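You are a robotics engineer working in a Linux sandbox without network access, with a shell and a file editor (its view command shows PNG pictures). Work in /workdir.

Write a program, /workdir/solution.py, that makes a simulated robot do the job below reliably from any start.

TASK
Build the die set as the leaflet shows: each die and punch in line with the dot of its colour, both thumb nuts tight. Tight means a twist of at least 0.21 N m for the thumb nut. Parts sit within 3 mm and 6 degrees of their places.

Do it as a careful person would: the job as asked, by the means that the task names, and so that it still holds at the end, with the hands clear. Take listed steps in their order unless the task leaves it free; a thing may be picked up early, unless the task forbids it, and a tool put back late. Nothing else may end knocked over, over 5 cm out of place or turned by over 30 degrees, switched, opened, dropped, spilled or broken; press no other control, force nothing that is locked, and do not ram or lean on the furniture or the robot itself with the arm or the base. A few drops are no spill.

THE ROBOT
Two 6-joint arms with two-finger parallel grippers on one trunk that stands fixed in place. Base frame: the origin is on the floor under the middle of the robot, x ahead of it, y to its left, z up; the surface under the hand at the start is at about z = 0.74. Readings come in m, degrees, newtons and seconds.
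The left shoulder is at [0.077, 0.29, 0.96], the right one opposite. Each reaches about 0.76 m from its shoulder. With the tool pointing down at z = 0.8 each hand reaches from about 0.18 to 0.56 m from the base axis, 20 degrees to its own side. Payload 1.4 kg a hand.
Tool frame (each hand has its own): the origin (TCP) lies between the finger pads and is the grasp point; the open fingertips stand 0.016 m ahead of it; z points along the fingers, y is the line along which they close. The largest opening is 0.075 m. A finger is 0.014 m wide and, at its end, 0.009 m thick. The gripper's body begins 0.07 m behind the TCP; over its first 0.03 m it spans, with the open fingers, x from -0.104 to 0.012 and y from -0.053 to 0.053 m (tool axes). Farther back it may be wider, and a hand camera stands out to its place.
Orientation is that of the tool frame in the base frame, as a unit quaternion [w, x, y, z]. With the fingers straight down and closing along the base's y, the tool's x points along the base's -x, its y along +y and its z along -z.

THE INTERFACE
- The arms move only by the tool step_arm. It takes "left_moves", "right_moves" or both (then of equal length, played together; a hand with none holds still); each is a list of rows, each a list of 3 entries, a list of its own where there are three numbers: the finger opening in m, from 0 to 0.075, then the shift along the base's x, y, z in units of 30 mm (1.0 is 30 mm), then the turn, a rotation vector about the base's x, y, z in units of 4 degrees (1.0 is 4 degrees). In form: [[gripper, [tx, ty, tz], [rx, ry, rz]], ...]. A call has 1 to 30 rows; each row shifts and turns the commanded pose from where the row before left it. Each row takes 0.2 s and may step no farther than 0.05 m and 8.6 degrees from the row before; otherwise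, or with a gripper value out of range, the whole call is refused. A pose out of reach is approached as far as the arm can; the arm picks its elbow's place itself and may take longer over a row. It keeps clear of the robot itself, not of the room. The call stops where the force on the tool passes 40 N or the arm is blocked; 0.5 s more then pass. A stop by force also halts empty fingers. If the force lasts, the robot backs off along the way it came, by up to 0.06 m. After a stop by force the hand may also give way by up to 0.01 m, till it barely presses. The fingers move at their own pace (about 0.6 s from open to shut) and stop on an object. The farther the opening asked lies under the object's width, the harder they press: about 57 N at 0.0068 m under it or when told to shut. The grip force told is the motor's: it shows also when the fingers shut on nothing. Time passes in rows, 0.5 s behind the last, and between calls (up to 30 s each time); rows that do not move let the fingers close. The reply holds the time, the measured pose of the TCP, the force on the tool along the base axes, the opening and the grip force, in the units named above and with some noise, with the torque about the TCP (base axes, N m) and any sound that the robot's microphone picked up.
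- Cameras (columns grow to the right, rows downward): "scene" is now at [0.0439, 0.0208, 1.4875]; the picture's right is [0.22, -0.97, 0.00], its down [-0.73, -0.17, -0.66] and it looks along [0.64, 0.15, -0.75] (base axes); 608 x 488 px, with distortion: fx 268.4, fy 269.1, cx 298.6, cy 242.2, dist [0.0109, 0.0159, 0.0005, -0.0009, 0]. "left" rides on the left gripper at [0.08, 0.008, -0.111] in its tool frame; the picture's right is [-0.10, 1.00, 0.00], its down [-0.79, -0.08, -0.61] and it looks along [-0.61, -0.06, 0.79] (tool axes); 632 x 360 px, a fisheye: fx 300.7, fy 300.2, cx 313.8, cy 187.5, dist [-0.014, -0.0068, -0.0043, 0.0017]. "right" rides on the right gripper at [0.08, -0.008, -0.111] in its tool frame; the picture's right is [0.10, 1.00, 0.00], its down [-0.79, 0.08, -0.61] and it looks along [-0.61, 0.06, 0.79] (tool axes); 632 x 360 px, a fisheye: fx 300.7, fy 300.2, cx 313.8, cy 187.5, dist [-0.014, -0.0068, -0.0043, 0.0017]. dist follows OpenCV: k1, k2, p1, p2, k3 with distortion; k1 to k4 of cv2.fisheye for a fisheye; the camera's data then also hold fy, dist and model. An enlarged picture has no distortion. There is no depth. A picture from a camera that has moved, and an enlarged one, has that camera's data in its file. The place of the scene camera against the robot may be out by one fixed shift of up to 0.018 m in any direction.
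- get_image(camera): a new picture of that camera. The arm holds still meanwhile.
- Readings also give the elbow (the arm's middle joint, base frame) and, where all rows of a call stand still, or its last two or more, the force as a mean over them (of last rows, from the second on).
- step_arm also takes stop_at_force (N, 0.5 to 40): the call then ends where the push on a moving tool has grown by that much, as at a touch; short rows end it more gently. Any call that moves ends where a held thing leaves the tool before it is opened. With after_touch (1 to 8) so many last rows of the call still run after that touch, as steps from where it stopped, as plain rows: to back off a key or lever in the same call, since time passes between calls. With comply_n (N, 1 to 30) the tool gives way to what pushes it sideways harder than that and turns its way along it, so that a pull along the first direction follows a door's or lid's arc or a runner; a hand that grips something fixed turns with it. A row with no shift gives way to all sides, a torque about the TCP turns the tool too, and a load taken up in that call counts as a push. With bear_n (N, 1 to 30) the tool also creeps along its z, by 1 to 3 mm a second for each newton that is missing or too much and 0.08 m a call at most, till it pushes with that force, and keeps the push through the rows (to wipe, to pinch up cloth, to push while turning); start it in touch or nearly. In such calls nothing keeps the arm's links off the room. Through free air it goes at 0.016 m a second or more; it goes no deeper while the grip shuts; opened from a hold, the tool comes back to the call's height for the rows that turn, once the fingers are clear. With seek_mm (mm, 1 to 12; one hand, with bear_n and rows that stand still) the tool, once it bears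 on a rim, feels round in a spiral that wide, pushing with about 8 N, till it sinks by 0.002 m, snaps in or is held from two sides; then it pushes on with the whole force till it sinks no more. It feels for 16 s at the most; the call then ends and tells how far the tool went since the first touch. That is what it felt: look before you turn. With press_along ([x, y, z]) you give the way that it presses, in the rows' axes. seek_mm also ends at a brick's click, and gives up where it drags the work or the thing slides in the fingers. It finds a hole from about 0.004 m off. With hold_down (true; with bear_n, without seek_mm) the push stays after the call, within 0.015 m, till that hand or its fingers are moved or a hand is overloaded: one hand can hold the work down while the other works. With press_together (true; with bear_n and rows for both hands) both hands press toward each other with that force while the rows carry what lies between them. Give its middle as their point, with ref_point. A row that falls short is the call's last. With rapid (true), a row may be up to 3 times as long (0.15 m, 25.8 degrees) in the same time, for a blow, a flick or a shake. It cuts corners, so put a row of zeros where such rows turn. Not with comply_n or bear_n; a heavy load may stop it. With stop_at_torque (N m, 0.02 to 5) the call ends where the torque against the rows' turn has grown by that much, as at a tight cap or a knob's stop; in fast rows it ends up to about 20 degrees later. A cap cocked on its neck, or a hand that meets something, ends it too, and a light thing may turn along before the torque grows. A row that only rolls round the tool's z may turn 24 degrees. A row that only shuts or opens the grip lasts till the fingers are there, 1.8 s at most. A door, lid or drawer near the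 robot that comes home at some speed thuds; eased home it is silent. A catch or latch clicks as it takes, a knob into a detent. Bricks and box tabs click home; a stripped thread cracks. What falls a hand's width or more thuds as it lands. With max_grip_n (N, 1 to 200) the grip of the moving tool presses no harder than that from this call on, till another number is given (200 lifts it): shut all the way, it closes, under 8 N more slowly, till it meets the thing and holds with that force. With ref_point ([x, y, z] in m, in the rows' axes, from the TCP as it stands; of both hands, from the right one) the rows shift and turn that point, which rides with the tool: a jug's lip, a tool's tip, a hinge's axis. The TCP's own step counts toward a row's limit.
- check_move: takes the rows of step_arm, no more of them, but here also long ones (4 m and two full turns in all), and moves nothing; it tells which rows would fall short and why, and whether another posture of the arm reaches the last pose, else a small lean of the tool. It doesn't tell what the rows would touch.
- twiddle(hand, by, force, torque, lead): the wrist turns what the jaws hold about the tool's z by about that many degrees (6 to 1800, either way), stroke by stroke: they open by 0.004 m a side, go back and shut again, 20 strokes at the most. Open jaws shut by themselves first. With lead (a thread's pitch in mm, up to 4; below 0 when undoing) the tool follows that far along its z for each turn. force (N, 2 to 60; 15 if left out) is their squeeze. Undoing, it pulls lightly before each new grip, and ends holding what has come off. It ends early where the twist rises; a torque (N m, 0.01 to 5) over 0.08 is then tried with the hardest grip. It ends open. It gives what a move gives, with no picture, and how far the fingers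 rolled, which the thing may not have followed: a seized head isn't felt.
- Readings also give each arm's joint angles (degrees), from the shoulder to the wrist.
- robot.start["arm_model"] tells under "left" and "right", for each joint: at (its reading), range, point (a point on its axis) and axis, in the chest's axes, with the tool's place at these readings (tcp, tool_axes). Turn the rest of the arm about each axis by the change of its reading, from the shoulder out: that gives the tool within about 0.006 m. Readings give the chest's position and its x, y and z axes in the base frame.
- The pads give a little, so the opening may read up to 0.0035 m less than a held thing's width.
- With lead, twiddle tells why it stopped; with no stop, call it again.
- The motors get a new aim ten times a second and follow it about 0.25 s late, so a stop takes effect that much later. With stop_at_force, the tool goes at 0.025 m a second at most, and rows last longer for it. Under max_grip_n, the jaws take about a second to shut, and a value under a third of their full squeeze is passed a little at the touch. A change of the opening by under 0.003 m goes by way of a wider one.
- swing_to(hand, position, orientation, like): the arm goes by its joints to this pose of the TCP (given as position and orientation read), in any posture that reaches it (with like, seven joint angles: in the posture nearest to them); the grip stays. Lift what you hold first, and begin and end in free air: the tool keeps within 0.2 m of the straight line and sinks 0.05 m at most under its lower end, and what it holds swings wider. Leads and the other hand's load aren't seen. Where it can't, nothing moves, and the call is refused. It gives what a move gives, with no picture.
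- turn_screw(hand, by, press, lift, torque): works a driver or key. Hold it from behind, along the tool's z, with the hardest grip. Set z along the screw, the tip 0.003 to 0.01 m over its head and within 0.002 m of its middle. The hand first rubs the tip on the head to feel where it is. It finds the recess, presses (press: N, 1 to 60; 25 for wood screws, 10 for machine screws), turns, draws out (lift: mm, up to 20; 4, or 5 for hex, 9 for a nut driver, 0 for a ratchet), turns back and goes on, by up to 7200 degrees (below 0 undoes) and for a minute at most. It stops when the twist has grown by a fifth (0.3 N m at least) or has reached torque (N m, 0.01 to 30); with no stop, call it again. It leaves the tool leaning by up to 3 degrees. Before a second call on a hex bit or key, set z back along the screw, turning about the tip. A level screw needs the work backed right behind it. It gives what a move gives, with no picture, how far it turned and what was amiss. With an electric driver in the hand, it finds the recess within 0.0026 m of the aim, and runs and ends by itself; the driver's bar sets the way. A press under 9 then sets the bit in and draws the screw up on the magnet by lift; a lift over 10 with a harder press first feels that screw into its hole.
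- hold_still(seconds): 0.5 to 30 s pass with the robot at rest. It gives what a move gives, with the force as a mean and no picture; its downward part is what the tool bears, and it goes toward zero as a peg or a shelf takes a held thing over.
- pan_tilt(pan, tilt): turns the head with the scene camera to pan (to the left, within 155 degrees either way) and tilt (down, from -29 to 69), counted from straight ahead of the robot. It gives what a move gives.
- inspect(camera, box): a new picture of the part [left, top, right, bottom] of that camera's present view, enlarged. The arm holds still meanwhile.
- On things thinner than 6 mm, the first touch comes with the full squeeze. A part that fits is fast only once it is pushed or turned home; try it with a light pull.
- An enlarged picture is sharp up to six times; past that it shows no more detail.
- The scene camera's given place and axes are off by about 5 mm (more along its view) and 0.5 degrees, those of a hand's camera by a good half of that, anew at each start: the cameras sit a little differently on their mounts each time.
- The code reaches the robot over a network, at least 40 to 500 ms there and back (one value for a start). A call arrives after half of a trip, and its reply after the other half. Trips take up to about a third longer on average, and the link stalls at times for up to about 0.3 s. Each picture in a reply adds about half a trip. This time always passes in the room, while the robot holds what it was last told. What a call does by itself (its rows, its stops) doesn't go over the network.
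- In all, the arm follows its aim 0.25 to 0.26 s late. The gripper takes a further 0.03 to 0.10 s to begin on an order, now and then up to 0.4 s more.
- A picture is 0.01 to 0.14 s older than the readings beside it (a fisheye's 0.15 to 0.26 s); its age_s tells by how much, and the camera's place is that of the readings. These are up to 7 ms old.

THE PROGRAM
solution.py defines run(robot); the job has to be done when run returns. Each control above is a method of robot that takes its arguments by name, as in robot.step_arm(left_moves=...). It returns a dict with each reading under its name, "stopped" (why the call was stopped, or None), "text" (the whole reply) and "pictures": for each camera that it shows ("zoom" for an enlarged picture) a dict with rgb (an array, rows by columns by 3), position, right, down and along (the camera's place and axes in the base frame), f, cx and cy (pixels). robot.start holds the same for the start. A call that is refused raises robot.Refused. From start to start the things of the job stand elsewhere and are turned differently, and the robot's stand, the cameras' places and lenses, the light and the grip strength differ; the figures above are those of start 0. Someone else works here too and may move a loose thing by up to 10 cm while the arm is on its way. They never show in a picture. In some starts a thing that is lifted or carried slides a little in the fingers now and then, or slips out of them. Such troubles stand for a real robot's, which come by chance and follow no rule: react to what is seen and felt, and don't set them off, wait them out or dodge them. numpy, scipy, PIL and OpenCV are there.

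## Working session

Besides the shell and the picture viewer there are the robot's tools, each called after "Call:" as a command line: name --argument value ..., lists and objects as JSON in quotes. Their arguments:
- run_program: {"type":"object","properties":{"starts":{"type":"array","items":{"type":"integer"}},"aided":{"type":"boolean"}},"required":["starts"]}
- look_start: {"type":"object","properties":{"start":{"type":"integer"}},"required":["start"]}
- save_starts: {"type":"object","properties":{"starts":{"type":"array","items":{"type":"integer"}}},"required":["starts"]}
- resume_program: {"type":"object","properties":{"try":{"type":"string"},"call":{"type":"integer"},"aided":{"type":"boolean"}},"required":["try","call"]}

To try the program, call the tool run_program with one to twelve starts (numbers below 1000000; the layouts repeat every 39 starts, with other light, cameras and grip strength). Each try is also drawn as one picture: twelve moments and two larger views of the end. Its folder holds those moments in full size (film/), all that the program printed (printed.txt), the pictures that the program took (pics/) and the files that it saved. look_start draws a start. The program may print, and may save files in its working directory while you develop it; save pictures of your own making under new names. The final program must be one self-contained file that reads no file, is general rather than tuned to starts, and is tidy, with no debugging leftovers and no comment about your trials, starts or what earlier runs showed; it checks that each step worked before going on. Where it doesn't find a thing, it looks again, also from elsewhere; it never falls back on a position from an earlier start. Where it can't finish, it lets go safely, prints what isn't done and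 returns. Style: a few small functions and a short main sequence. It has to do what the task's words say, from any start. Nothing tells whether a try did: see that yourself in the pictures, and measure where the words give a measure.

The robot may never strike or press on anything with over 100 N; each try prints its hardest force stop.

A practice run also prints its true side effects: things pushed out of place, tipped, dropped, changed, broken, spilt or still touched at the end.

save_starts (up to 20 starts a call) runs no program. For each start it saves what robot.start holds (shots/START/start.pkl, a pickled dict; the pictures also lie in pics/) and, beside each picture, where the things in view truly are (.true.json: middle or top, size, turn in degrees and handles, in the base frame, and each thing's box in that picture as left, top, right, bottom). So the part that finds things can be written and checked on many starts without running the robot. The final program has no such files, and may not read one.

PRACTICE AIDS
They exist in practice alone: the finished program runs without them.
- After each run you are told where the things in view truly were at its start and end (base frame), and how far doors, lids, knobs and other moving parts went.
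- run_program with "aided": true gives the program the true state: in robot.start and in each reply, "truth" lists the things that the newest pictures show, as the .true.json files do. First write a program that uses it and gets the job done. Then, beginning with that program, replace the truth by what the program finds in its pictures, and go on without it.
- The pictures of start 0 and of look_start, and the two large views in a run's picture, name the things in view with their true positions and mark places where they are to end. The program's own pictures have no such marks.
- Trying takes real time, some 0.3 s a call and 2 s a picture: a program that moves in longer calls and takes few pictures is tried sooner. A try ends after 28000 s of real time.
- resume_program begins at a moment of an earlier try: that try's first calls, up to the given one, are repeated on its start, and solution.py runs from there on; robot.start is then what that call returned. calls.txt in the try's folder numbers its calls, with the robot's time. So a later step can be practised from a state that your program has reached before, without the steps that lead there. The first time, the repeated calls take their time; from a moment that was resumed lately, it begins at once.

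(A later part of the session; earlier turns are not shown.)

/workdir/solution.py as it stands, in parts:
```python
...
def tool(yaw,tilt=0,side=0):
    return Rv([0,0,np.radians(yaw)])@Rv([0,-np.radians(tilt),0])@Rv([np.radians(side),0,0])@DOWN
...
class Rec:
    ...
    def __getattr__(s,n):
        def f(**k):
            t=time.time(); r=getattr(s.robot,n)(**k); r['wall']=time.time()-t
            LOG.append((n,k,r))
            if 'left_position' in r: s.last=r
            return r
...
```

View /workdir/tmp/m.png

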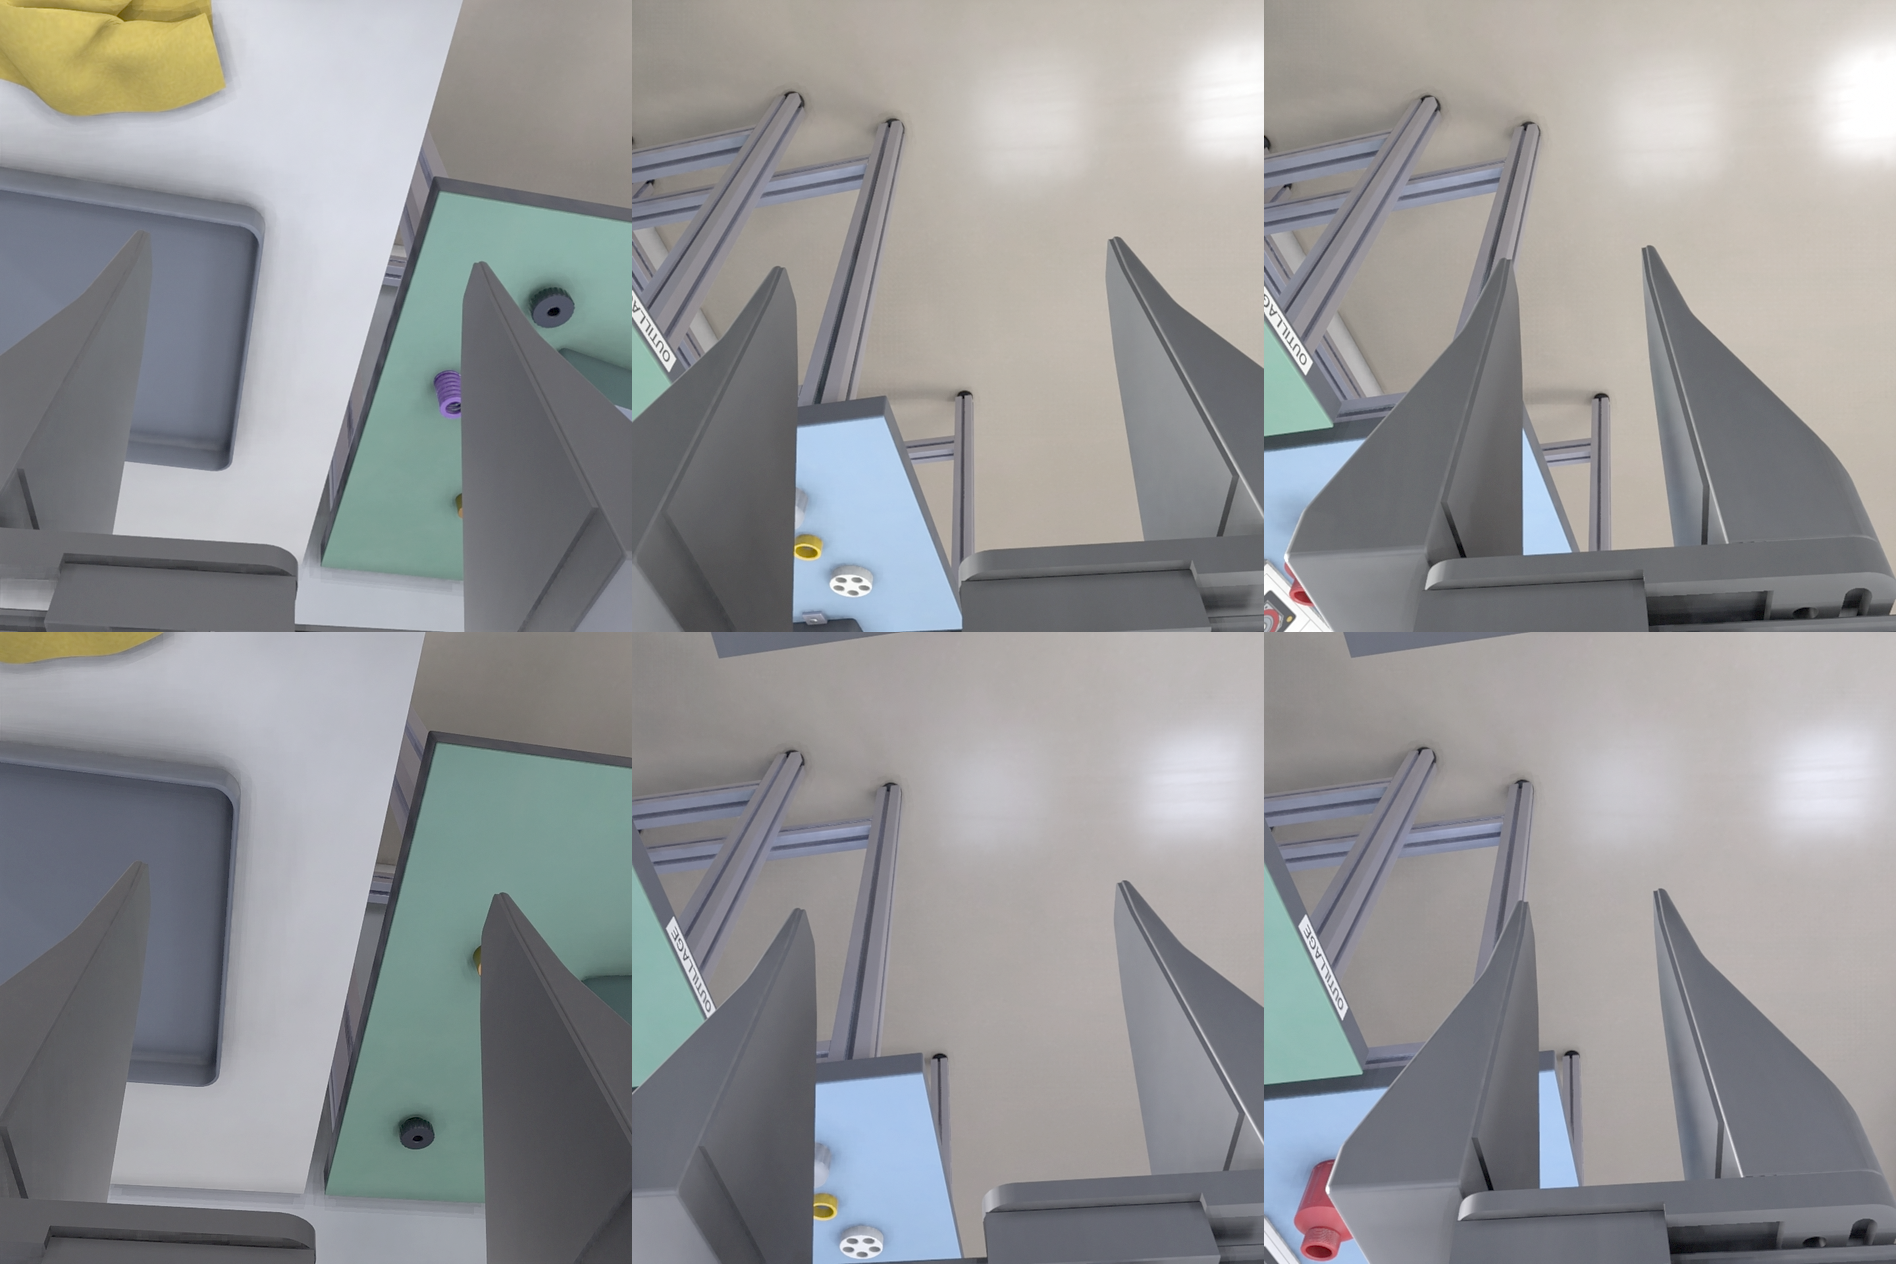

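```bash
mkdir -p /workdir/src && cd /workdir && cat > src/10_geometry.py <<'E'
"""Builds the die set: dies, spacers, stripper plate, springs, punch plate, punches, top plate, nuts.

One Kalman filter holds the poses of all things together with the errors of both arms and all
cameras. Pictures correct it by fitting the edges of simple shapes. Every part is picked and
fitted under the eye of the hand camera, and checked before the next one is begun.
"""
from collections import namedtuple
from functools import cached_property
from itertools import permutations, product

import cv2
import numpy as np
from numpy.linalg import inv, norm
from scipy.spatial import ConvexHull
from scipy.spatial.transform import Rotation

MM, DEG = 0.001, np.pi / 180
X, Y, Z = 0, 1, 2
BENCH_Z = 0.74


class Trouble(Exception):
    """A step did not work."""


# ---------------------------------------------------------------- poses (4 x 4, or stacks of them)

def shift(x=0.0, y=0.0, z=0.0):
    pose = np.zeros(np.broadcast(x, y, z).shape + (4, 4)) + np.eye(4)
    pose[..., X, 3], pose[..., Y, 3], pose[..., Z, 3] = x, y, z
    return pose


def turn(axis, angle):
    pose = np.zeros(np.shape(angle) + (4, 4)) + np.eye(4)
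    i, j = (axis + 1) % 3, (axis + 2) % 3
    pose[..., i, i] = pose[..., j, j] = np.cos(angle)
    pose[..., j, i], pose[..., i, j] = np.sin(angle), -np.sin(angle)
    return pose


def make_pose(position, rotation):
    pose = shift(*position)
    pose[:3, :3] = rotation.as_matrix()
    return pose


def nudge(pose, twist):
    """The pose shifted by twist[:3] and turned about its own origin by twist[3:]."""
    moved = shift(*(pose[:3, 3] + twist[:3]))
    moved[:3, :3] = cv2.Rodrigues(np.asarray(twist[3:], float))[0] @ pose[:3, :3]
    return moved


def gap(goal, pose):
    """The twist that nudges the pose to the goal."""
    spin = Rotation.from_matrix(goal[:3, :3] @ pose[:3, :3].T).as_rotvec()
    return np.r_[goal[:3, 3] - pose[:3, 3], spin]


def carry(pose, points):
    return points @ np.swapaxes(pose[..., :3, :3], -1, -2) + pose[..., None, :3, 3]


def lever(arm):
    """Maps a body's twist about one point to its twist about the point that far from it."""
    matrix = np.eye(6)
    matrix[:3, 3:] = [[0, arm[2], -arm[1]], [-arm[2], 0, arm[0]], [arm[1], -arm[0], 0]]
    return matrix


def axes(pose):
    """Maps a twist in the pose's own axes to its parent's axes."""
    matrix = np.zeros((6, 6))
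    matrix[:3, :3] = matrix[3:, 3:] = pose[:3, :3]
    return matrix


def heading(pose):
    return np.arctan2(pose[..., Y, X], pose[..., X, X])


def lean(pose):
    """The angle between the pose's z and its parent's."""
    return np.arccos(np.clip(pose[..., Z, Z], -1, 1))


def sigmas(shift_mm, turn_deg):
    return np.r_[np.broadcast_to(shift_mm, 3) * MM, np.broadcast_to(turn_deg, 3) * DEG]


# ---------------------------------------------------------------- kinematics

SIDES = {"left": 1, "right": -1}
JOINT_RANGE = np.array([[-148, 173], [-88, 118], [2, 175], [-88, 88], [2, 178], [-118, 118]]) * DEG
SHOULDER, SHOULDER_OUT = np.array([0.06, 0.3, 0.96]), 0.02
UPPER_ARM, FOREARM, FOREARM_BEND, WRIST = 0.264, 0.2522, 13.761 * DEG, 0.074
FLANGE_TO_TCP = shift(0.044, 0, 0.1663)


def links(side, q):
    """The frames of the six joints and of the tool."""
    q = np.moveaxis(q, -1, 0)
    frames = [shift(*SHOULDER * [1, side, 1]) @ turn(Z, -side * q[0])]
    for step in (shift(x=SHOULDER_OUT) @ turn(Y, q[1]),
                 shift(z=UPPER_ARM) @ turn(Y, q[2] - FOREARM_BEND),
                 shift(z=FOREARM) @ turn(Y, q[3] + FOREARM_BEND),
                 shift(z=WRIST) @ turn(X, side * (np.pi / 2 - q[4])),
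                 turn(Z, -side * q[5]),
                 FLANGE_TO_TCP):
        frames.append(frames[-1] @ step)
    return frames


def joint_twists(side, frames):
    """The tool's twist for each joint's turning, as columns."""
    spins = np.array([frame[:3, axis] * sign for frame, axis, sign
                      in zip(frames, (Z, Y, Y, Y, X, Z), (-side, 1, 1, 1, -side, -side))])
    arms = frames[-1][:3, 3] - np.array([frame[:3, 3] for frame in frames[:6]])
    return np.c_[np.cross(spins, arms), spins].T


def joints_for(side, tool):
    """Joint angles for a tool pose, and the length of reach that is left (below 0: too far)."""
    wrist = (tool @ inv(FLANGE_TO_TCP))[..., :3, 3] - SHOULDER * [1, side, 1]
    azimuth = np.arctan2(wrist[..., Y], wrist[..., X])
    hand = turn(Z, -azimuth) @ tool
    pitch = np.arctan2(hand[..., X, Z], hand[..., Z, Z]) % (2 * np.pi)
    out = np.hypot(wrist[..., X], wrist[..., Y]) - SHOULDER_OUT - WRIST * np.sin(pitch)
    up = wrist[..., Z] - WRIST * np.cos(pitch)
    span = np.hypot(out, up)
    elbow = np.arccos(np.clip((span ** 2 - UPPER_ARM ** 2 - FOREARM ** 2) / (2 * UPPER_ARM * FOREARM), -1, 1))
    lift = np.arctan2(out, up) - np.arctan2(FOREARM * np.sin(elbow), UPPER_ARM + FOREARM * np.cos(elbow))
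    q = [-side * azimuth, lift, elbow + FOREARM_BEND, pitch - lift - elbow - FOREARM_BEND,
         np.pi / 2 + side * np.arcsin(np.clip(hand[..., Y, Z], -1, 1)),
         -side * np.arctan2(hand[..., Y, X], hand[..., Y, Y])]
    return np.stack(q, -1), UPPER_ARM + FOREARM - span


def gravity_torques(side, frames):
    """Roughly what the arm's own weight does at each joint, in N m."""
    places = [frame[:3, 3] for frame in frames]
    middles = [(places[1] + places[2]) / 2, (places[2] + places[3]) / 2, (places[3] + places[4]) / 2,
               places[4], places[5] + 0.076 * frames[5][:3, Z]]
    weights = np.outer([1.4, 1.0, 0.45, 0.4, 0.9], [0, 0, -9.81])
    spins = joint_twists(side, frames)[3:].T
    return np.array([np.cross(np.array(middles) - places[j], weights)[max(j - 1, 0):].sum(0) @ spins[j]
                     for j in range(6)])

E
cat > src/20_shapes.py <<'E'

# ---------------------------------------------------------------- shapes (given in mm)

class Solid:
    """A convex body: its corners, its bounding planes and points on its skin."""

    def __init__(self, corners_mm):
        self.corners = np.array(corners_mm, float) * MM
        self.hull = ConvexHull(self.corners)
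        planes = np.unique(self.hull.equations.round(6), axis=0)
        self.planes = np.resize(planes, (max(16, len(planes)), 4))

    def skin(self, spacing):
        points = []
        for a, b, c in self.corners[self.hull.simplices]:
            steps = int(max(norm(a - b), norm(b - c), norm(c - a)) / spacing) + 1
            u, v = np.array([(i, j) for i in range(steps + 1) for j in range(steps + 1 - i)]).T / steps
            points.append(a + np.outer(u, b - a) + np.outer(v, c - a))
        points = np.vstack([self.corners] + points)
        return points[np.unique((points / spacing).round(), axis=0, return_index=True)[1]]


def box(xs, ys, zs):
    return Solid(list(product(xs, ys, zs)))


def ring(radius, z, x=0, y=0, count=28):
    """Points round a level circle and their tangents."""
    angles = (np.arange(count) + 0.5) * 2 * np.pi / count
    cos, sin = np.cos(angles), np.sin(angles)
    return np.c_[x + radius * cos, y + radius * sin, z + 0 * cos] * MM, np.c_[-sin, cos, 0 * cos]


def line(start, end):
    """Points along a straight edge and their tangents."""
    start, end = np.array(start, float), np.array(end, float)
    count = int(np.clip(norm(end - start) / 3, 6, 30))
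    along = (np.arange(count)[:, None] + 0.5) / count
    return (start + along * (end - start)) * MM, np.tile((end - start) / norm(end - start), (count, 1))


def rim(half_x, half_y, z, corner=7):
    """The four sides of a level rectangle with rounded corners."""
    x, y = half_x - corner, half_y - corner
    return ([line((-x, s * half_y, z), (x, s * half_y, z)) for s in (-1, 1)]
            + [line((s * half_x, -y, z), (s * half_x, y, z)) for s in (-1, 1)])


Drum = namedtuple("Drum", "radius foot top x", defaults=[0])


class Shape:
    """The solids and edges of a thing, about the middle of its foot. The first solid bears its paint."""

    def __init__(self, solids=(), drums=(), edges=()):
        self.drums, self.edges = drums, list(edges)
        self.solids = list(solids) + [
            Solid(np.vstack([ring(d.radius, z, d.x, count=12)[0] for z in (d.foot, d.top)]) / MM) for d in drums]
        self.corners = np.vstack([solid.corners for solid in self.solids])
        self.height = self.corners[:, Z].max()

    @cached_property
    def skin(self):
        return np.vstack([solid.skin(5 * MM) for solid in self.solids])

    @cached_property
    def painted(self):
        solid = self.solids[0]
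        return solid.skin(np.ptp(solid.corners, axis=0).max() / 10)

    def outline(self, eye):
        """Points, tangents and edge numbers of the edges, with the drums' flanks as seen from the eye."""
        edges = list(self.edges)
        for d in self.drums:
            x, y = eye[X] / MM - d.x, eye[Y] / MM
            for side in (-1, 1) if np.hypot(x, y) > 1.5 * d.radius else ():
                angle = np.arctan2(y, x) + side * np.arccos(d.radius / np.hypot(x, y))
                flank = d.x + d.radius * np.cos(angle), d.radius * np.sin(angle)
                edges.append(line((*flank, d.foot + 1), (*flank, d.top - 1)))
        numbers = np.concatenate([np.full(len(points), i) for i, (points, _) in enumerate(edges)])
        return np.vstack([e[0] for e in edges]), np.vstack([e[1] for e in edges]), numbers


STATIONS, PILLARS, DOT_ROW = (-37.5, -12.5, 12.5, 37.5), (-63, 63), -31
HOLDER_SEATS = list(product((-60, -20, 20, 60), (-22, 22)))
BASE_TOP, STUD_TOP, HOLDER_TOP, RAIL_TOP = 24, 128, 58, 12


def plate(thickness, punch_holes):
    holes = [ring(7.4, thickness, x) for x in PILLARS] + [ring(r, thickness, x, count=16) for x, r in punch_holes]
    return Shape([box((-80, 80), (-21, 21), (0, thickness))],
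                 edges=rim(79.6, 20.6, thickness) + rim(80, 21, 0.3) + holes)


def sleeve(height):
    return Shape(drums=[Drum(11, 0, height)], edges=[ring(r, z) for r in (11, 7) for z in (0, height)])


SHAPES = {
    "base": Shape([box((-85, 85), (-40, 40), (0, BASE_TOP))],
                  [Drum(r, foot, top, x) for x in PILLARS for r, foot, top in ((6, BASE_TOP, 107), (4, 109, STUD_TOP))],
                  rim(84.5, 39.5, BASE_TOP) + [ring(3, STUD_TOP, x, count=12) for x in PILLARS]
                  + [ring(r, BASE_TOP, x, y, 16) for x in STATIONS for r, y in ((8.4, 0), (6, DOT_ROW))]),
    "holder": Shape([box((-82, 82), (-40, 40), (0, HOLDER_TOP))],
                    edges=rim(81.6, 39.6, HOLDER_TOP) + rim(82, 40, 0)
                    + [ring(8.4 if y < 0 else 5, HOLDER_TOP, x, y, 12) for x, y in HOLDER_SEATS]),
    "rack": Shape([box((x - 6, x + 6), (-105, 105), (0, RAIL_TOP)) for x in (-50, 50)],
                  edges=[line((x, -100, z), (x, 100, z)) for x in (-56, -44, 44, 56) for z in (0, RAIL_TOP)]),
    "leaflet": Shape([Solid([(x, y, z) for x, z in ((0, 0), (-2, 3), (154, 259), (200, 0)) for y in (-211, 211)])],
                     edges=[line((0, -205, 3), (0, 205, 3))]
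                     + [line((0, y, 3), (90, y, 153)) for y in (-211, 211)]),
    "die": Shape(drums=[Drum(9.5, 12, 24), Drum(7, 0, 12)],
                 edges=[ring(9.4, 24), ring(5, 24, count=16), ring(9.5, 12), ring(7, 0)]),
    "punch": Shape(drums=[Drum(7.5, 51, 61), Drum(4, 0, 51)], edges=[ring(7.4, 61), ring(7.5, 51), ring(4, 0)]),
    "spacer": sleeve(16),
    "spring": sleeve(32),
    "nut": Shape(drums=[Drum(15, 6, 16), Drum(9, 0, 6)],
                 edges=[ring(14.6, 16), ring(4.4, 16, count=16), ring(15, 6), ring(9, 0)]),
    "stripper plate": plate(8, [(x, 4.8) for x in STATIONS]),
    "punch plate": plate(10, [(x, 4.8) for x in STATIONS]),
    "top plate": plate(12, []),
}

E
cat > src/30_belief.py <<'E'

# ---------------------------------------------------------------- what is believed, and how surely

class Belief:
    """A Kalman filter over the errors of all frames."""
    SIZE = 220

    def __init__(self):
        self.mean, self.cov, self.used = np.zeros(self.SIZE), np.zeros((self.SIZE, self.SIZE)), 0

    def add(self, spread, mean=0.0):
        slot = slice(self.used, self.used + len(spread))
        self.used += len(spread)
        self.mean[slot], self.cov[slot, slot] = mean, np.diag(np.square(spread))
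        return slot

    def fade(self, slot, keep, spread):
        """Keeps a share of some errors, and adds new doubt to them."""
        self.mean[slot] *= keep
        self.cov[slot] *= np.reshape(keep, (-1, 1))
        self.cov[:, slot] *= keep
        self.cov[slot, slot] += np.diag(np.square(spread))

    def learn(self, jacobian, information, pull):
        """Takes in a measurement of jacobian @ error, given in information form."""
        cross = self.cov @ jacobian.T
        gain = cross @ inv(np.eye(len(pull)) + information @ jacobian @ cross)
        self.mean += gain @ pull
        self.cov -= gain @ information @ cross.T
        self.cov = (self.cov + self.cov.T) / 2


class Frame:
    """An uncertain pose that rides on another one, or stands in the robot's base frame."""

    def __init__(self, belief, parent=None, local=np.eye(4), spread=np.zeros(6)):
        self.belief, self.parent, self.local, self.slot = belief, parent, local, belief.add(spread)

    def locate(self):
        """The pose in the base frame, and how it depends on the errors."""
        above, jacobian = self.parent.locate() if self.parent else (np.eye(4), np.zeros((6, Belief.SIZE)))
        pose = above @ nudge(self.local, self.belief.mean[self.slot])
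        jacobian = lever(pose[:3, 3] - above[:3, 3]) @ jacobian
        jacobian[:, self.slot] += axes(above)
        return pose, jacobian

    @property
    def pose(self):
        return self.locate()[0]

    def seen_from(self, other):
        pose, jacobian = self.locate()
        if other is None:
            return pose, jacobian
        origin, drift = other.locate()
        return inv(origin) @ pose, axes(origin).T @ (jacobian - lever(pose[:3, 3] - origin[:3, 3]) @ drift)

    def doubt(self, other):
        """The covariance of the pose as seen from the other frame."""
        jacobian = self.seen_from(other)[1]
        return jacobian @ self.belief.cov @ jacobian.T

    def put(self, parent, local, spread):
        """Forgets what was known and starts from this pose."""
        self.parent, self.local = parent, local
        self.belief.fade(self.slot, np.zeros(6), spread)

    def loosen(self, spread):
        self.belief.fade(self.slot, np.ones(6), spread)

    def hand_to(self, parent):
        """Lets the frame ride on another parent from now on, keeping what is known."""
        self.local, jacobian = self.seen_from(parent)
        self.parent, change = parent, np.eye(Belief.SIZE)
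        change[self.slot] = jacobian
        self.belief.mean[self.slot] = 0
        self.belief.cov = change @ self.belief.cov @ change.T

    def pin(self, other, pose, spread):
        """Takes in that the frame has this pose in the other; an infinite spread leaves a way free."""
        now, jacobian = self.seen_from(other)
        weights = 1 / np.square(spread)
        self.belief.learn(jacobian, np.diag(weights), weights * gap(pose, now))


class Thing(Frame):
    def __init__(self, belief, kind, paint=None):
        super().__init__(belief)
        self.kind, self.paint, self.shape, self.found = kind, paint, SHAPES[kind], False

    def __str__(self):
        return f"{self.paint} {self.kind}"


class Tool(Frame):
    """A hand's true TCP: the joints as read, plus their offsets, play, sag and a wandering rest."""
    WANDER = 0.13 * DEG

    def __init__(self, belief, side, q):
        super().__init__(belief, spread=sigmas(3, 0.6))
        self.side, self.q, self.way = side, q, np.zeros(6)
        self.offset = belief.add(np.full(6, 2.0 * DEG))
        self.play = belief.add(np.full(6, 0.12 * DEG), -0.2 * DEG)
        self.sag = belief.add(np.array([0, 0.1, 0.1, 0.2, 0.2, 0.2]) * DEG, np.array([0, 0, 0, 0.25, 0, 0]) * DEG)
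        self.wander = belief.add(np.full(6, self.WANDER))

    def moved(self, q):
        step = q - self.q
        self.q, self.way = q, np.clip(self.way + step / (0.25 * DEG), -1, 1)
        keep = np.exp(-(np.abs(step) + 0.3 * np.abs(step).max()) / 0.35)
        self.belief.fade(self.wander, keep, self.WANDER * np.sqrt(1 - keep ** 2))

    def locate(self, q=None, way=None):
        q, way = (self.q, self.way) if q is None else (q, way)
        terms = ((self.offset, 1), (self.wander, 1), (self.play, way),
                 (self.sag, gravity_torques(self.side, links(self.side, q))))
        frames = links(self.side, q + sum(self.belief.mean[slot] * by for slot, by in terms))
        root = shift(*SHOULDER * [1, self.side, 1])
        pose = nudge(root, self.belief.mean[self.slot]) @ inv(root) @ frames[-1]
        jacobian, twists = np.zeros((6, Belief.SIZE)), joint_twists(self.side, frames)
        jacobian[:, self.slot] = lever(pose[:3, 3] - root[:3, 3])
        for slot, by in terms:
            jacobian[:, slot] = twists * by
        return pose, jacobian

    def rough_joints(self, poses):
        """About what the joints read with the tool truly at these poses, and the reach that is left."""
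        root, mean = shift(*SHOULDER * [1, self.side, 1]), self.belief.mean
        q, reach = joints_for(self.side, root @ inv(nudge(root, mean[self.slot])) @ poses)
        return q - mean[self.offset], reach

    def exact_joints(self, pose, way):
        """What the joints read with the tool truly at the pose, when they came there that way."""
        aim = self.rough_joints(pose)[0]
        return 2 * aim - self.rough_joints(self.locate(aim, way)[0])[0]

E
cat > src/40_vision.py <<'E'

# ---------------------------------------------------------------- fitting shapes to pictures

BENCH_RGB = np.array([85, 125, 110])
PAINTS = {  # ranges of hue, saturation and brightness, with the bench balanced to BENCH_RGB
    "bench": ((140, 180), (0.2, 0.45), (0.15, 1)),
    "green": ((95, 152), (0.44, 1), (0.15, 1)),
    "red": ((-25, 11), (0.4, 1), (0.15, 1)),
    "yellow": ((38, 62), (0.5, 1), (0.3, 1)),
    "blue": ((205, 238), (0.5, 1), (0.2, 1)),
    "purple": ((243, 300), (0.3, 1), (0.08, 1)),
    "orange": ((12, 33), (0.7, 1), (0.25, 1)),
    "bronze": ((12, 85), (0.35, 1), (0.05, 1)),
    "black": ((185, 300), (0, 0.6), (0, 0.27)),
    "silver": ((185, 300), (0, 0.45), (0.25, 1)),
}
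Fit = namedtuple("Fit", "score pose information pull")
NO_FIT = Fit(0.0, None, None, None)


def camera_pose(picture):
    sides = np.array([picture["right"], picture["down"], picture["along"]]).T
    return make_pose(picture["position"], Rotation.from_matrix(sides))


def planes_of(solids, pose):
    return [solid.planes @ inv(pose) for solid in solids]


def hidden(points, eye, bodies):
    """Which points cannot be seen from the eye; each body is given by its planes."""
    planes = np.array(bodies)
    at_eye = planes[..., :3] @ eye + planes[..., 3] + 0.3 * MM
    slope = np.tensordot(points - eye, planes[..., :3], (1, 2))
    crossing = -at_eye / np.where(slope == 0, 1e-12, slope)
    enters = np.where(slope < 0, crossing, 0).max(2)
    leaves = np.where(slope < 0, 1, crossing).min(2)
    return (enters < np.minimum(leaves, 1)).any(1)


class View:
    """A picture without distortion, and the frame of its camera."""

    def __init__(self, rgb, focal, centre, camera):
        self.rgb, self.focal, self.centre, self.camera = rgb, focal, np.array(centre), camera
        self.size = np.array(rgb.shape[1::-1])
        self.image = cv2.GaussianBlur(255 * (rgb.astype(np.float32) / 255) ** 0.75, (0, 0), 0.7)

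    def project(self, points):
        return self.centre + self.focal * points[..., :2] / np.maximum(points[..., 2:], 0.01)

    def on_level(self, pixels, z):
        """Where the rays through these pixels meet the height z."""
        pose = self.camera.pose
        rays = np.c_[(pixels - self.centre) / self.focal, np.ones(len(pixels))] @ pose[:3, :3].T
        return pose[:3, 3] + rays * (z - pose[Z, 3]) / rays[:, 2:]

    def shows(self, points, bodies):
        pixels = self.project(points)
        return ((pixels > 3) & (pixels < self.size - 4)).all(1) & ~hidden(points, np.zeros(3), bodies)

    @cached_property
    def hsv(self):
        smooth = cv2.GaussianBlur(self.rgb.astype(np.float32) / 255, (0, 0), 0.8)
        hue, saturation, value = cv2.split(cv2.cvtColor(smooth, cv2.COLOR_RGB2HSV))
        bench = (np.abs(hue - 160) < 22) & (np.abs(saturation - 0.32) < 0.12) & (value > 0.2)
        if bench.mean() > 0.03:
            gain = BENCH_RGB / 255 / np.median(smooth[bench][::7], axis=0)
            smooth *= gain / gain.mean() * np.clip(gain.mean(), 0.7, 1.3)
        return cv2.cvtColor(np.minimum(smooth, 1), cv2.COLOR_RGB2HSV)

    def mask(self, paint):
        (low, high), saturations, values = PAINTS[paint]
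        hue, saturation, value = cv2.split(self.hsv)
        fits = (hue - low) % 360 <= high - low
        if saturations[0] == 0:
            fits |= saturation < 0.14
        for channel, (least, most) in ((saturation, saturations), (value, values)):
            fits &= (channel >= least) & (channel <= most)
        return fits.astype(np.uint8)

    @cached_property
    def ridges(self):
        """At half size and for eight directions, how near each pixel is to an edge across it."""
        small = cv2.resize(self.image, None, fx=0.5, fy=0.5, interpolation=cv2.INTER_AREA)
        dx, dy = (cv2.Sobel(small, cv2.CV_32F, *order) / 8 for order in ((1, 0), (0, 1)))
        across = [norm(dx * float(np.cos(a)) + dy * float(np.sin(a)), axis=2) for a in np.arange(8) * np.pi / 8]
        maps = []
        for k in range(8):
            strength = np.maximum(across[k] - across[k - 4], 0)
            near = cv2.GaussianBlur(cv2.dilate(strength / (strength + 6), np.ones((3, 3))), (0, 0), 1)
            maps.append(near - 0.7 * cv2.blur(near, (21, 21)))
        return maps

    def edges_near(self, pixels, normals, reach):
        """For each pixel, the place and strength of the likeliest edge along its normal."""
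        steps = np.arange(-reach - 1, reach + 1.1, 0.5)
        probes = pixels[:, None] + steps[:, None] * normals[:, None]
        tangents = normals[:, None, ::-1] * [1, -1]
        profile = sum(cv2.remap(self.image, (probes + aside * tangents).astype(np.float32), None, cv2.INTER_LINEAR,
                                borderMode=cv2.BORDER_REPLICATE) for aside in (-1, 0, 1)) / 3
        slope, steps = norm(profile[:, 2:] - profile[:, :-2], axis=2), steps[2:-2]
        before, here, after = slope[:, :-2], slope[:, 1:-1], slope[:, 2:]
        worth = np.sqrt(here) * (here >= before) * (here >= after) * np.exp(-0.7 * (steps / reach) ** 2)
        best = np.arange(len(pixels)), worth.argmax(1)
        bend = np.minimum(before[best] - 2 * here[best] + after[best], -1e-6)
        offsets = steps[best[1]] + np.clip(0.25 * (before[best] - after[best]) / bend, -0.5, 0.5)
        return pixels + offsets[:, None] * normals, here[best] * (worth[best] > 0)


class Fitter:
    """Fits a shape to a view. Poses are in the camera's frame: the guess, nudged by root @ whims."""
    EDGE_SLACK, SHARP = 0.15 * MM, 3.0

    def __init__(self, view, shape, paint, guess, doubt, bodies):
        self.view, self.shape, self.paint, self.guess, self.bodies = view, shape, paint, guess, bodies
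        spreads, ways = np.linalg.eigh(doubt)
        self.root = ways * np.sqrt(np.maximum(spreads, 0))
        self.choose_edges(np.zeros(6))

    def pose(self, whims):
        return nudge(self.guess, self.root @ whims)

    def visible(self, pose, points):
        return self.view.shows(carry(pose, points), self.bodies + planes_of(self.shape.solids, pose))

    def choose_edges(self, whims):
        pose = self.pose(whims)
        points, tangents, numbers = self.shape.outline(inv(pose)[:3, 3])
        shown = self.visible(pose, points)
        self.points, self.tangents = points[shown], tangents[shown]
        self.members = numbers[shown, None] == np.unique(numbers[shown])
        return len(self.points) >= 12

    def linearise(self, whims):
        """The edge points' pixels and normals, and how far a twist moves them along these."""
        pose = self.pose(whims)
        points = carry(pose, self.points)
        pixels = self.view.project(points)
        along = self.view.project(points + 0.1 * MM * self.tangents @ pose[:3, :3].T) - pixels
        normals = along[:, ::-1] * [1, -1] / (norm(along, axis=1, keepdims=True) + 1e-12)
        depth = points[:, 2:]
        push = self.view.focal / depth * np.c_[normals, -(normals * points[:, :2]).sum(1, keepdims=True) / depth]
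        return pixels, normals, np.c_[push, np.cross(points - pose[:3, 3], push)]

    def solve(self, whims, targets, trust, scale):
        """Robust steps that draw the edge points to their targets; each edge may be a little off as a whole."""
        slack = 0.15 + self.EDGE_SLACK * self.view.focal / self.guess[Z, 3]
        share = self.members @ np.minimum(1, 10 / self.members.sum(0))
        unknowns = np.r_[whims, np.zeros(self.members.shape[1])]
        for step in range(4):
            pixels, normals, jacobian = self.linearise(unknowns[:6])
            design = np.c_[jacobian @ self.root, slack * self.members]
            misses = ((targets - pixels) * normals).sum(1) - design[:, 6:] @ unknowns[6:]
            weights = trust * share / (1 + (misses / (scale * (2 if step == 0 else 1))) ** 2) / scale ** 2
            normal = design.T @ (design * weights[:, None]) + np.eye(len(unknowns))
            change = np.linalg.solve(normal, design.T @ (weights * misses) - unknowns)
            unknowns, misses = unknowns + change, misses - design @ change
        full = np.c_[jacobian, design[:, 6:]]
        inner = full.T @ (full * weights[:, None])
        information = inner[:6, :6] - inner[:6, 6:] @ np.linalg.solve(normal[6:, 6:], inner[6:, :6])
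        seen = np.c_[jacobian, design[:, 6:]].T @ (weights * (misses + design @ unknowns))
        pull = seen[:6] - inner[:6, 6:] @ np.linalg.solve(normal[6:, 6:], seen[6:])
        return unknowns, misses, information, pull

    def refine(self, whims, reach):
        noise = 0.3 + 0.04 * MM * self.view.focal / self.guess[Z, 3]
        for step, span in enumerate(np.geomspace(reach, 2 + 2 * noise, 5)):
            if step in (0, 3) and not self.choose_edges(whims):
                return NO_FIT
            targets, strengths = self.view.edges_near(*self.linearise(whims)[:2], span)
            trust = strengths ** 2 / (strengths ** 2 + (1.5 * self.SHARP) ** 2)
            scale = noise if step == 4 else max(noise, span / 4)
            unknowns, misses, information, pull = self.solve(whims, targets, trust, scale)
            whims = unknowns[:6]
        held = (strengths > self.SHARP) & (np.abs(misses) < 1.6 * noise)
        score = held.mean() - 0.004 * whims @ whims - 0.02 * np.mean(unknowns[6:] ** 2)
        return Fit(score * min(1.0, self.paint_share(self.pose(whims)) / 0.5), self.pose(whims), information, pull)

    def painted_pixels(self, pose):
        return self.view.project(carry(pose, self.shape.painted[self.visible(pose, self.shape.painted)]))

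    def paint_share(self, pose):
        pixels = self.painted_pixels(pose).round().astype(int) if self.paint else []
        return self.mask[pixels[:, 1], pixels[:, 0]].mean() if len(pixels) else 1.0

    @cached_property
    def mask(self):
        return cv2.dilate(self.view.mask(self.paint), np.ones((3, 3)))

    def votes(self, whims, reach):
        """How well the outline matches for each shift of it, in steps of two pixels."""
        pixels, normals, _ = self.linearise(whims)
        ways = np.round(np.arctan2(normals[:, 1], normals[:, 0]) * 8 / np.pi).astype(int) % 8
        voters = [(self.view.ridges[way], pixel, 1 / len(pixels)) for way, pixel in zip(ways, pixels)]
        if self.paint:
            spots = self.painted_pixels(self.pose(whims))[::4]
            voters += [(self.mask[::2, ::2], spot, 0.4 / len(spots)) for spot in spots]
        total = np.zeros((2 * reach + 1, 2 * reach + 1), np.float32)
        for image, (u, v), weight in voters:
            total += weight * cv2.getRectSubPix(image, total.shape, (round(u / 2), round(v / 2)), patchType=cv2.CV_32F)
        return pixels, total

    def starts(self, slides, count):
        """The likeliest poses when the guess may be far off; slides maps whims to the shift in the picture."""
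        reach = int(min(1.7 * norm(slides, 2), 90)) + 2
        steps = np.moveaxis(np.mgrid[-reach:reach + 1, -reach:reach + 1][::-1], 0, -1) * 2.0
        penalty = 0.006 * (steps @ inv(slides @ slides.T + 4 * np.eye(2)) * steps).sum(2)
        unslide = np.eye(6) - np.linalg.pinv(slides) @ slides
        found = []
        for whims in np.r_[np.zeros((1, 6)), np.random.default_rng(0).normal(size=(count, 6)) * 1.2] @ unslide:
            pixels, votes = self.votes(whims, reach)
            votes = votes - penalty - 0.003 * whims @ whims
            best = np.unravel_index(votes.argmax(), votes.shape)
            found.append((votes[best], whims + np.linalg.pinv(slides) @ steps[best], pixels + steps[best]))
        found.sort(key=lambda entry: -entry[0])
        return [self.solve(whims, targets, 1.0, 3.0)[0][:6] for _, whims, targets in found[:3]]

    def run(self):
        if len(self.points) < 12:
            return NO_FIT
        _, normals, jacobian = self.linearise(np.zeros(6))
        moves = jacobian @ self.root
        spread = np.sqrt((moves ** 2).sum(1).mean())
        starts = [np.zeros(6)]
        if spread > 2:
            slides = np.linalg.solve(normals.T @ normals + 0.1 * np.eye(2), normals.T @ moves)
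            warp = np.sqrt(((moves - normals @ slides) ** 2).sum(1).mean())
            starts = self.starts(slides, int(min(5 * warp ** 1.5, 60)))
        return max((self.refine(whims, np.clip(3 + 2 * spread, 4, 7)) for whims in starts), key=lambda fit: fit.score)

E
cat > build.py <<'E'
import glob,sys
src=''.join(open(f).read() for f in sorted(glob.glob('/workdir/src/*.py'))).rstrip()+'\n'
open('/workdir/core.py','w').write(src)
if len(sys.argv)>1:
    if sys.argv[1]!='final':
        src='import os\nos.environ["OMP_NUM_THREADS"]=os.environ["OPENBLAS_NUM_THREADS"]="1"\n'+src
        for f in sys.argv[1:]: src+='\n\n'+open('/workdir/'+f).read()
    open('/workdir/solution.py','w').write(src)
E
python3 build.py && python3 -c "
from core import *
import time
print({k:[len(s.planes) for s in v.solids] for k,v in SHAPES.items()}, {k:len(v.painted) for k,v in SHAPES.items()})
q=np.array([.3,.2,1.5,1.2,1.4,.5]);print(joints_for(1,links(1,q)[-1]),gravity_torques(1,links(1,q)))
"
```

```text
{'base': [16, 16, 16, 16, 16], 'holder': [16], 'rack': [16, 16], 'leaflet': [16], 'die': [16, 16], 'punch': [16, 16], 'spacer': [16], 'spring': [16], 'nut': [16, 16], 'stripper plate': [16], 'punch plate': [16], 'top plate': [16]} {'base': 110, 'holder': 194, 'rack': 44, 'leaflet': 232, 'die': 402, 'punch': 442, 'spacer': 482, 'spring': 306, 'nut': 322, 'stripper plate': 33, 'punch plate': 66, 'top plate': 66}
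(array([0.3, 0.2, 1.5, 1.2, 1.4, 0.5]), np.float64(0.09901171589093527)) [ 0.00000000e+00  7.73060850e+00  5.95550836e+00  4.23064400e-01
  1.10736451e-01 -2.83661689e-17]
```

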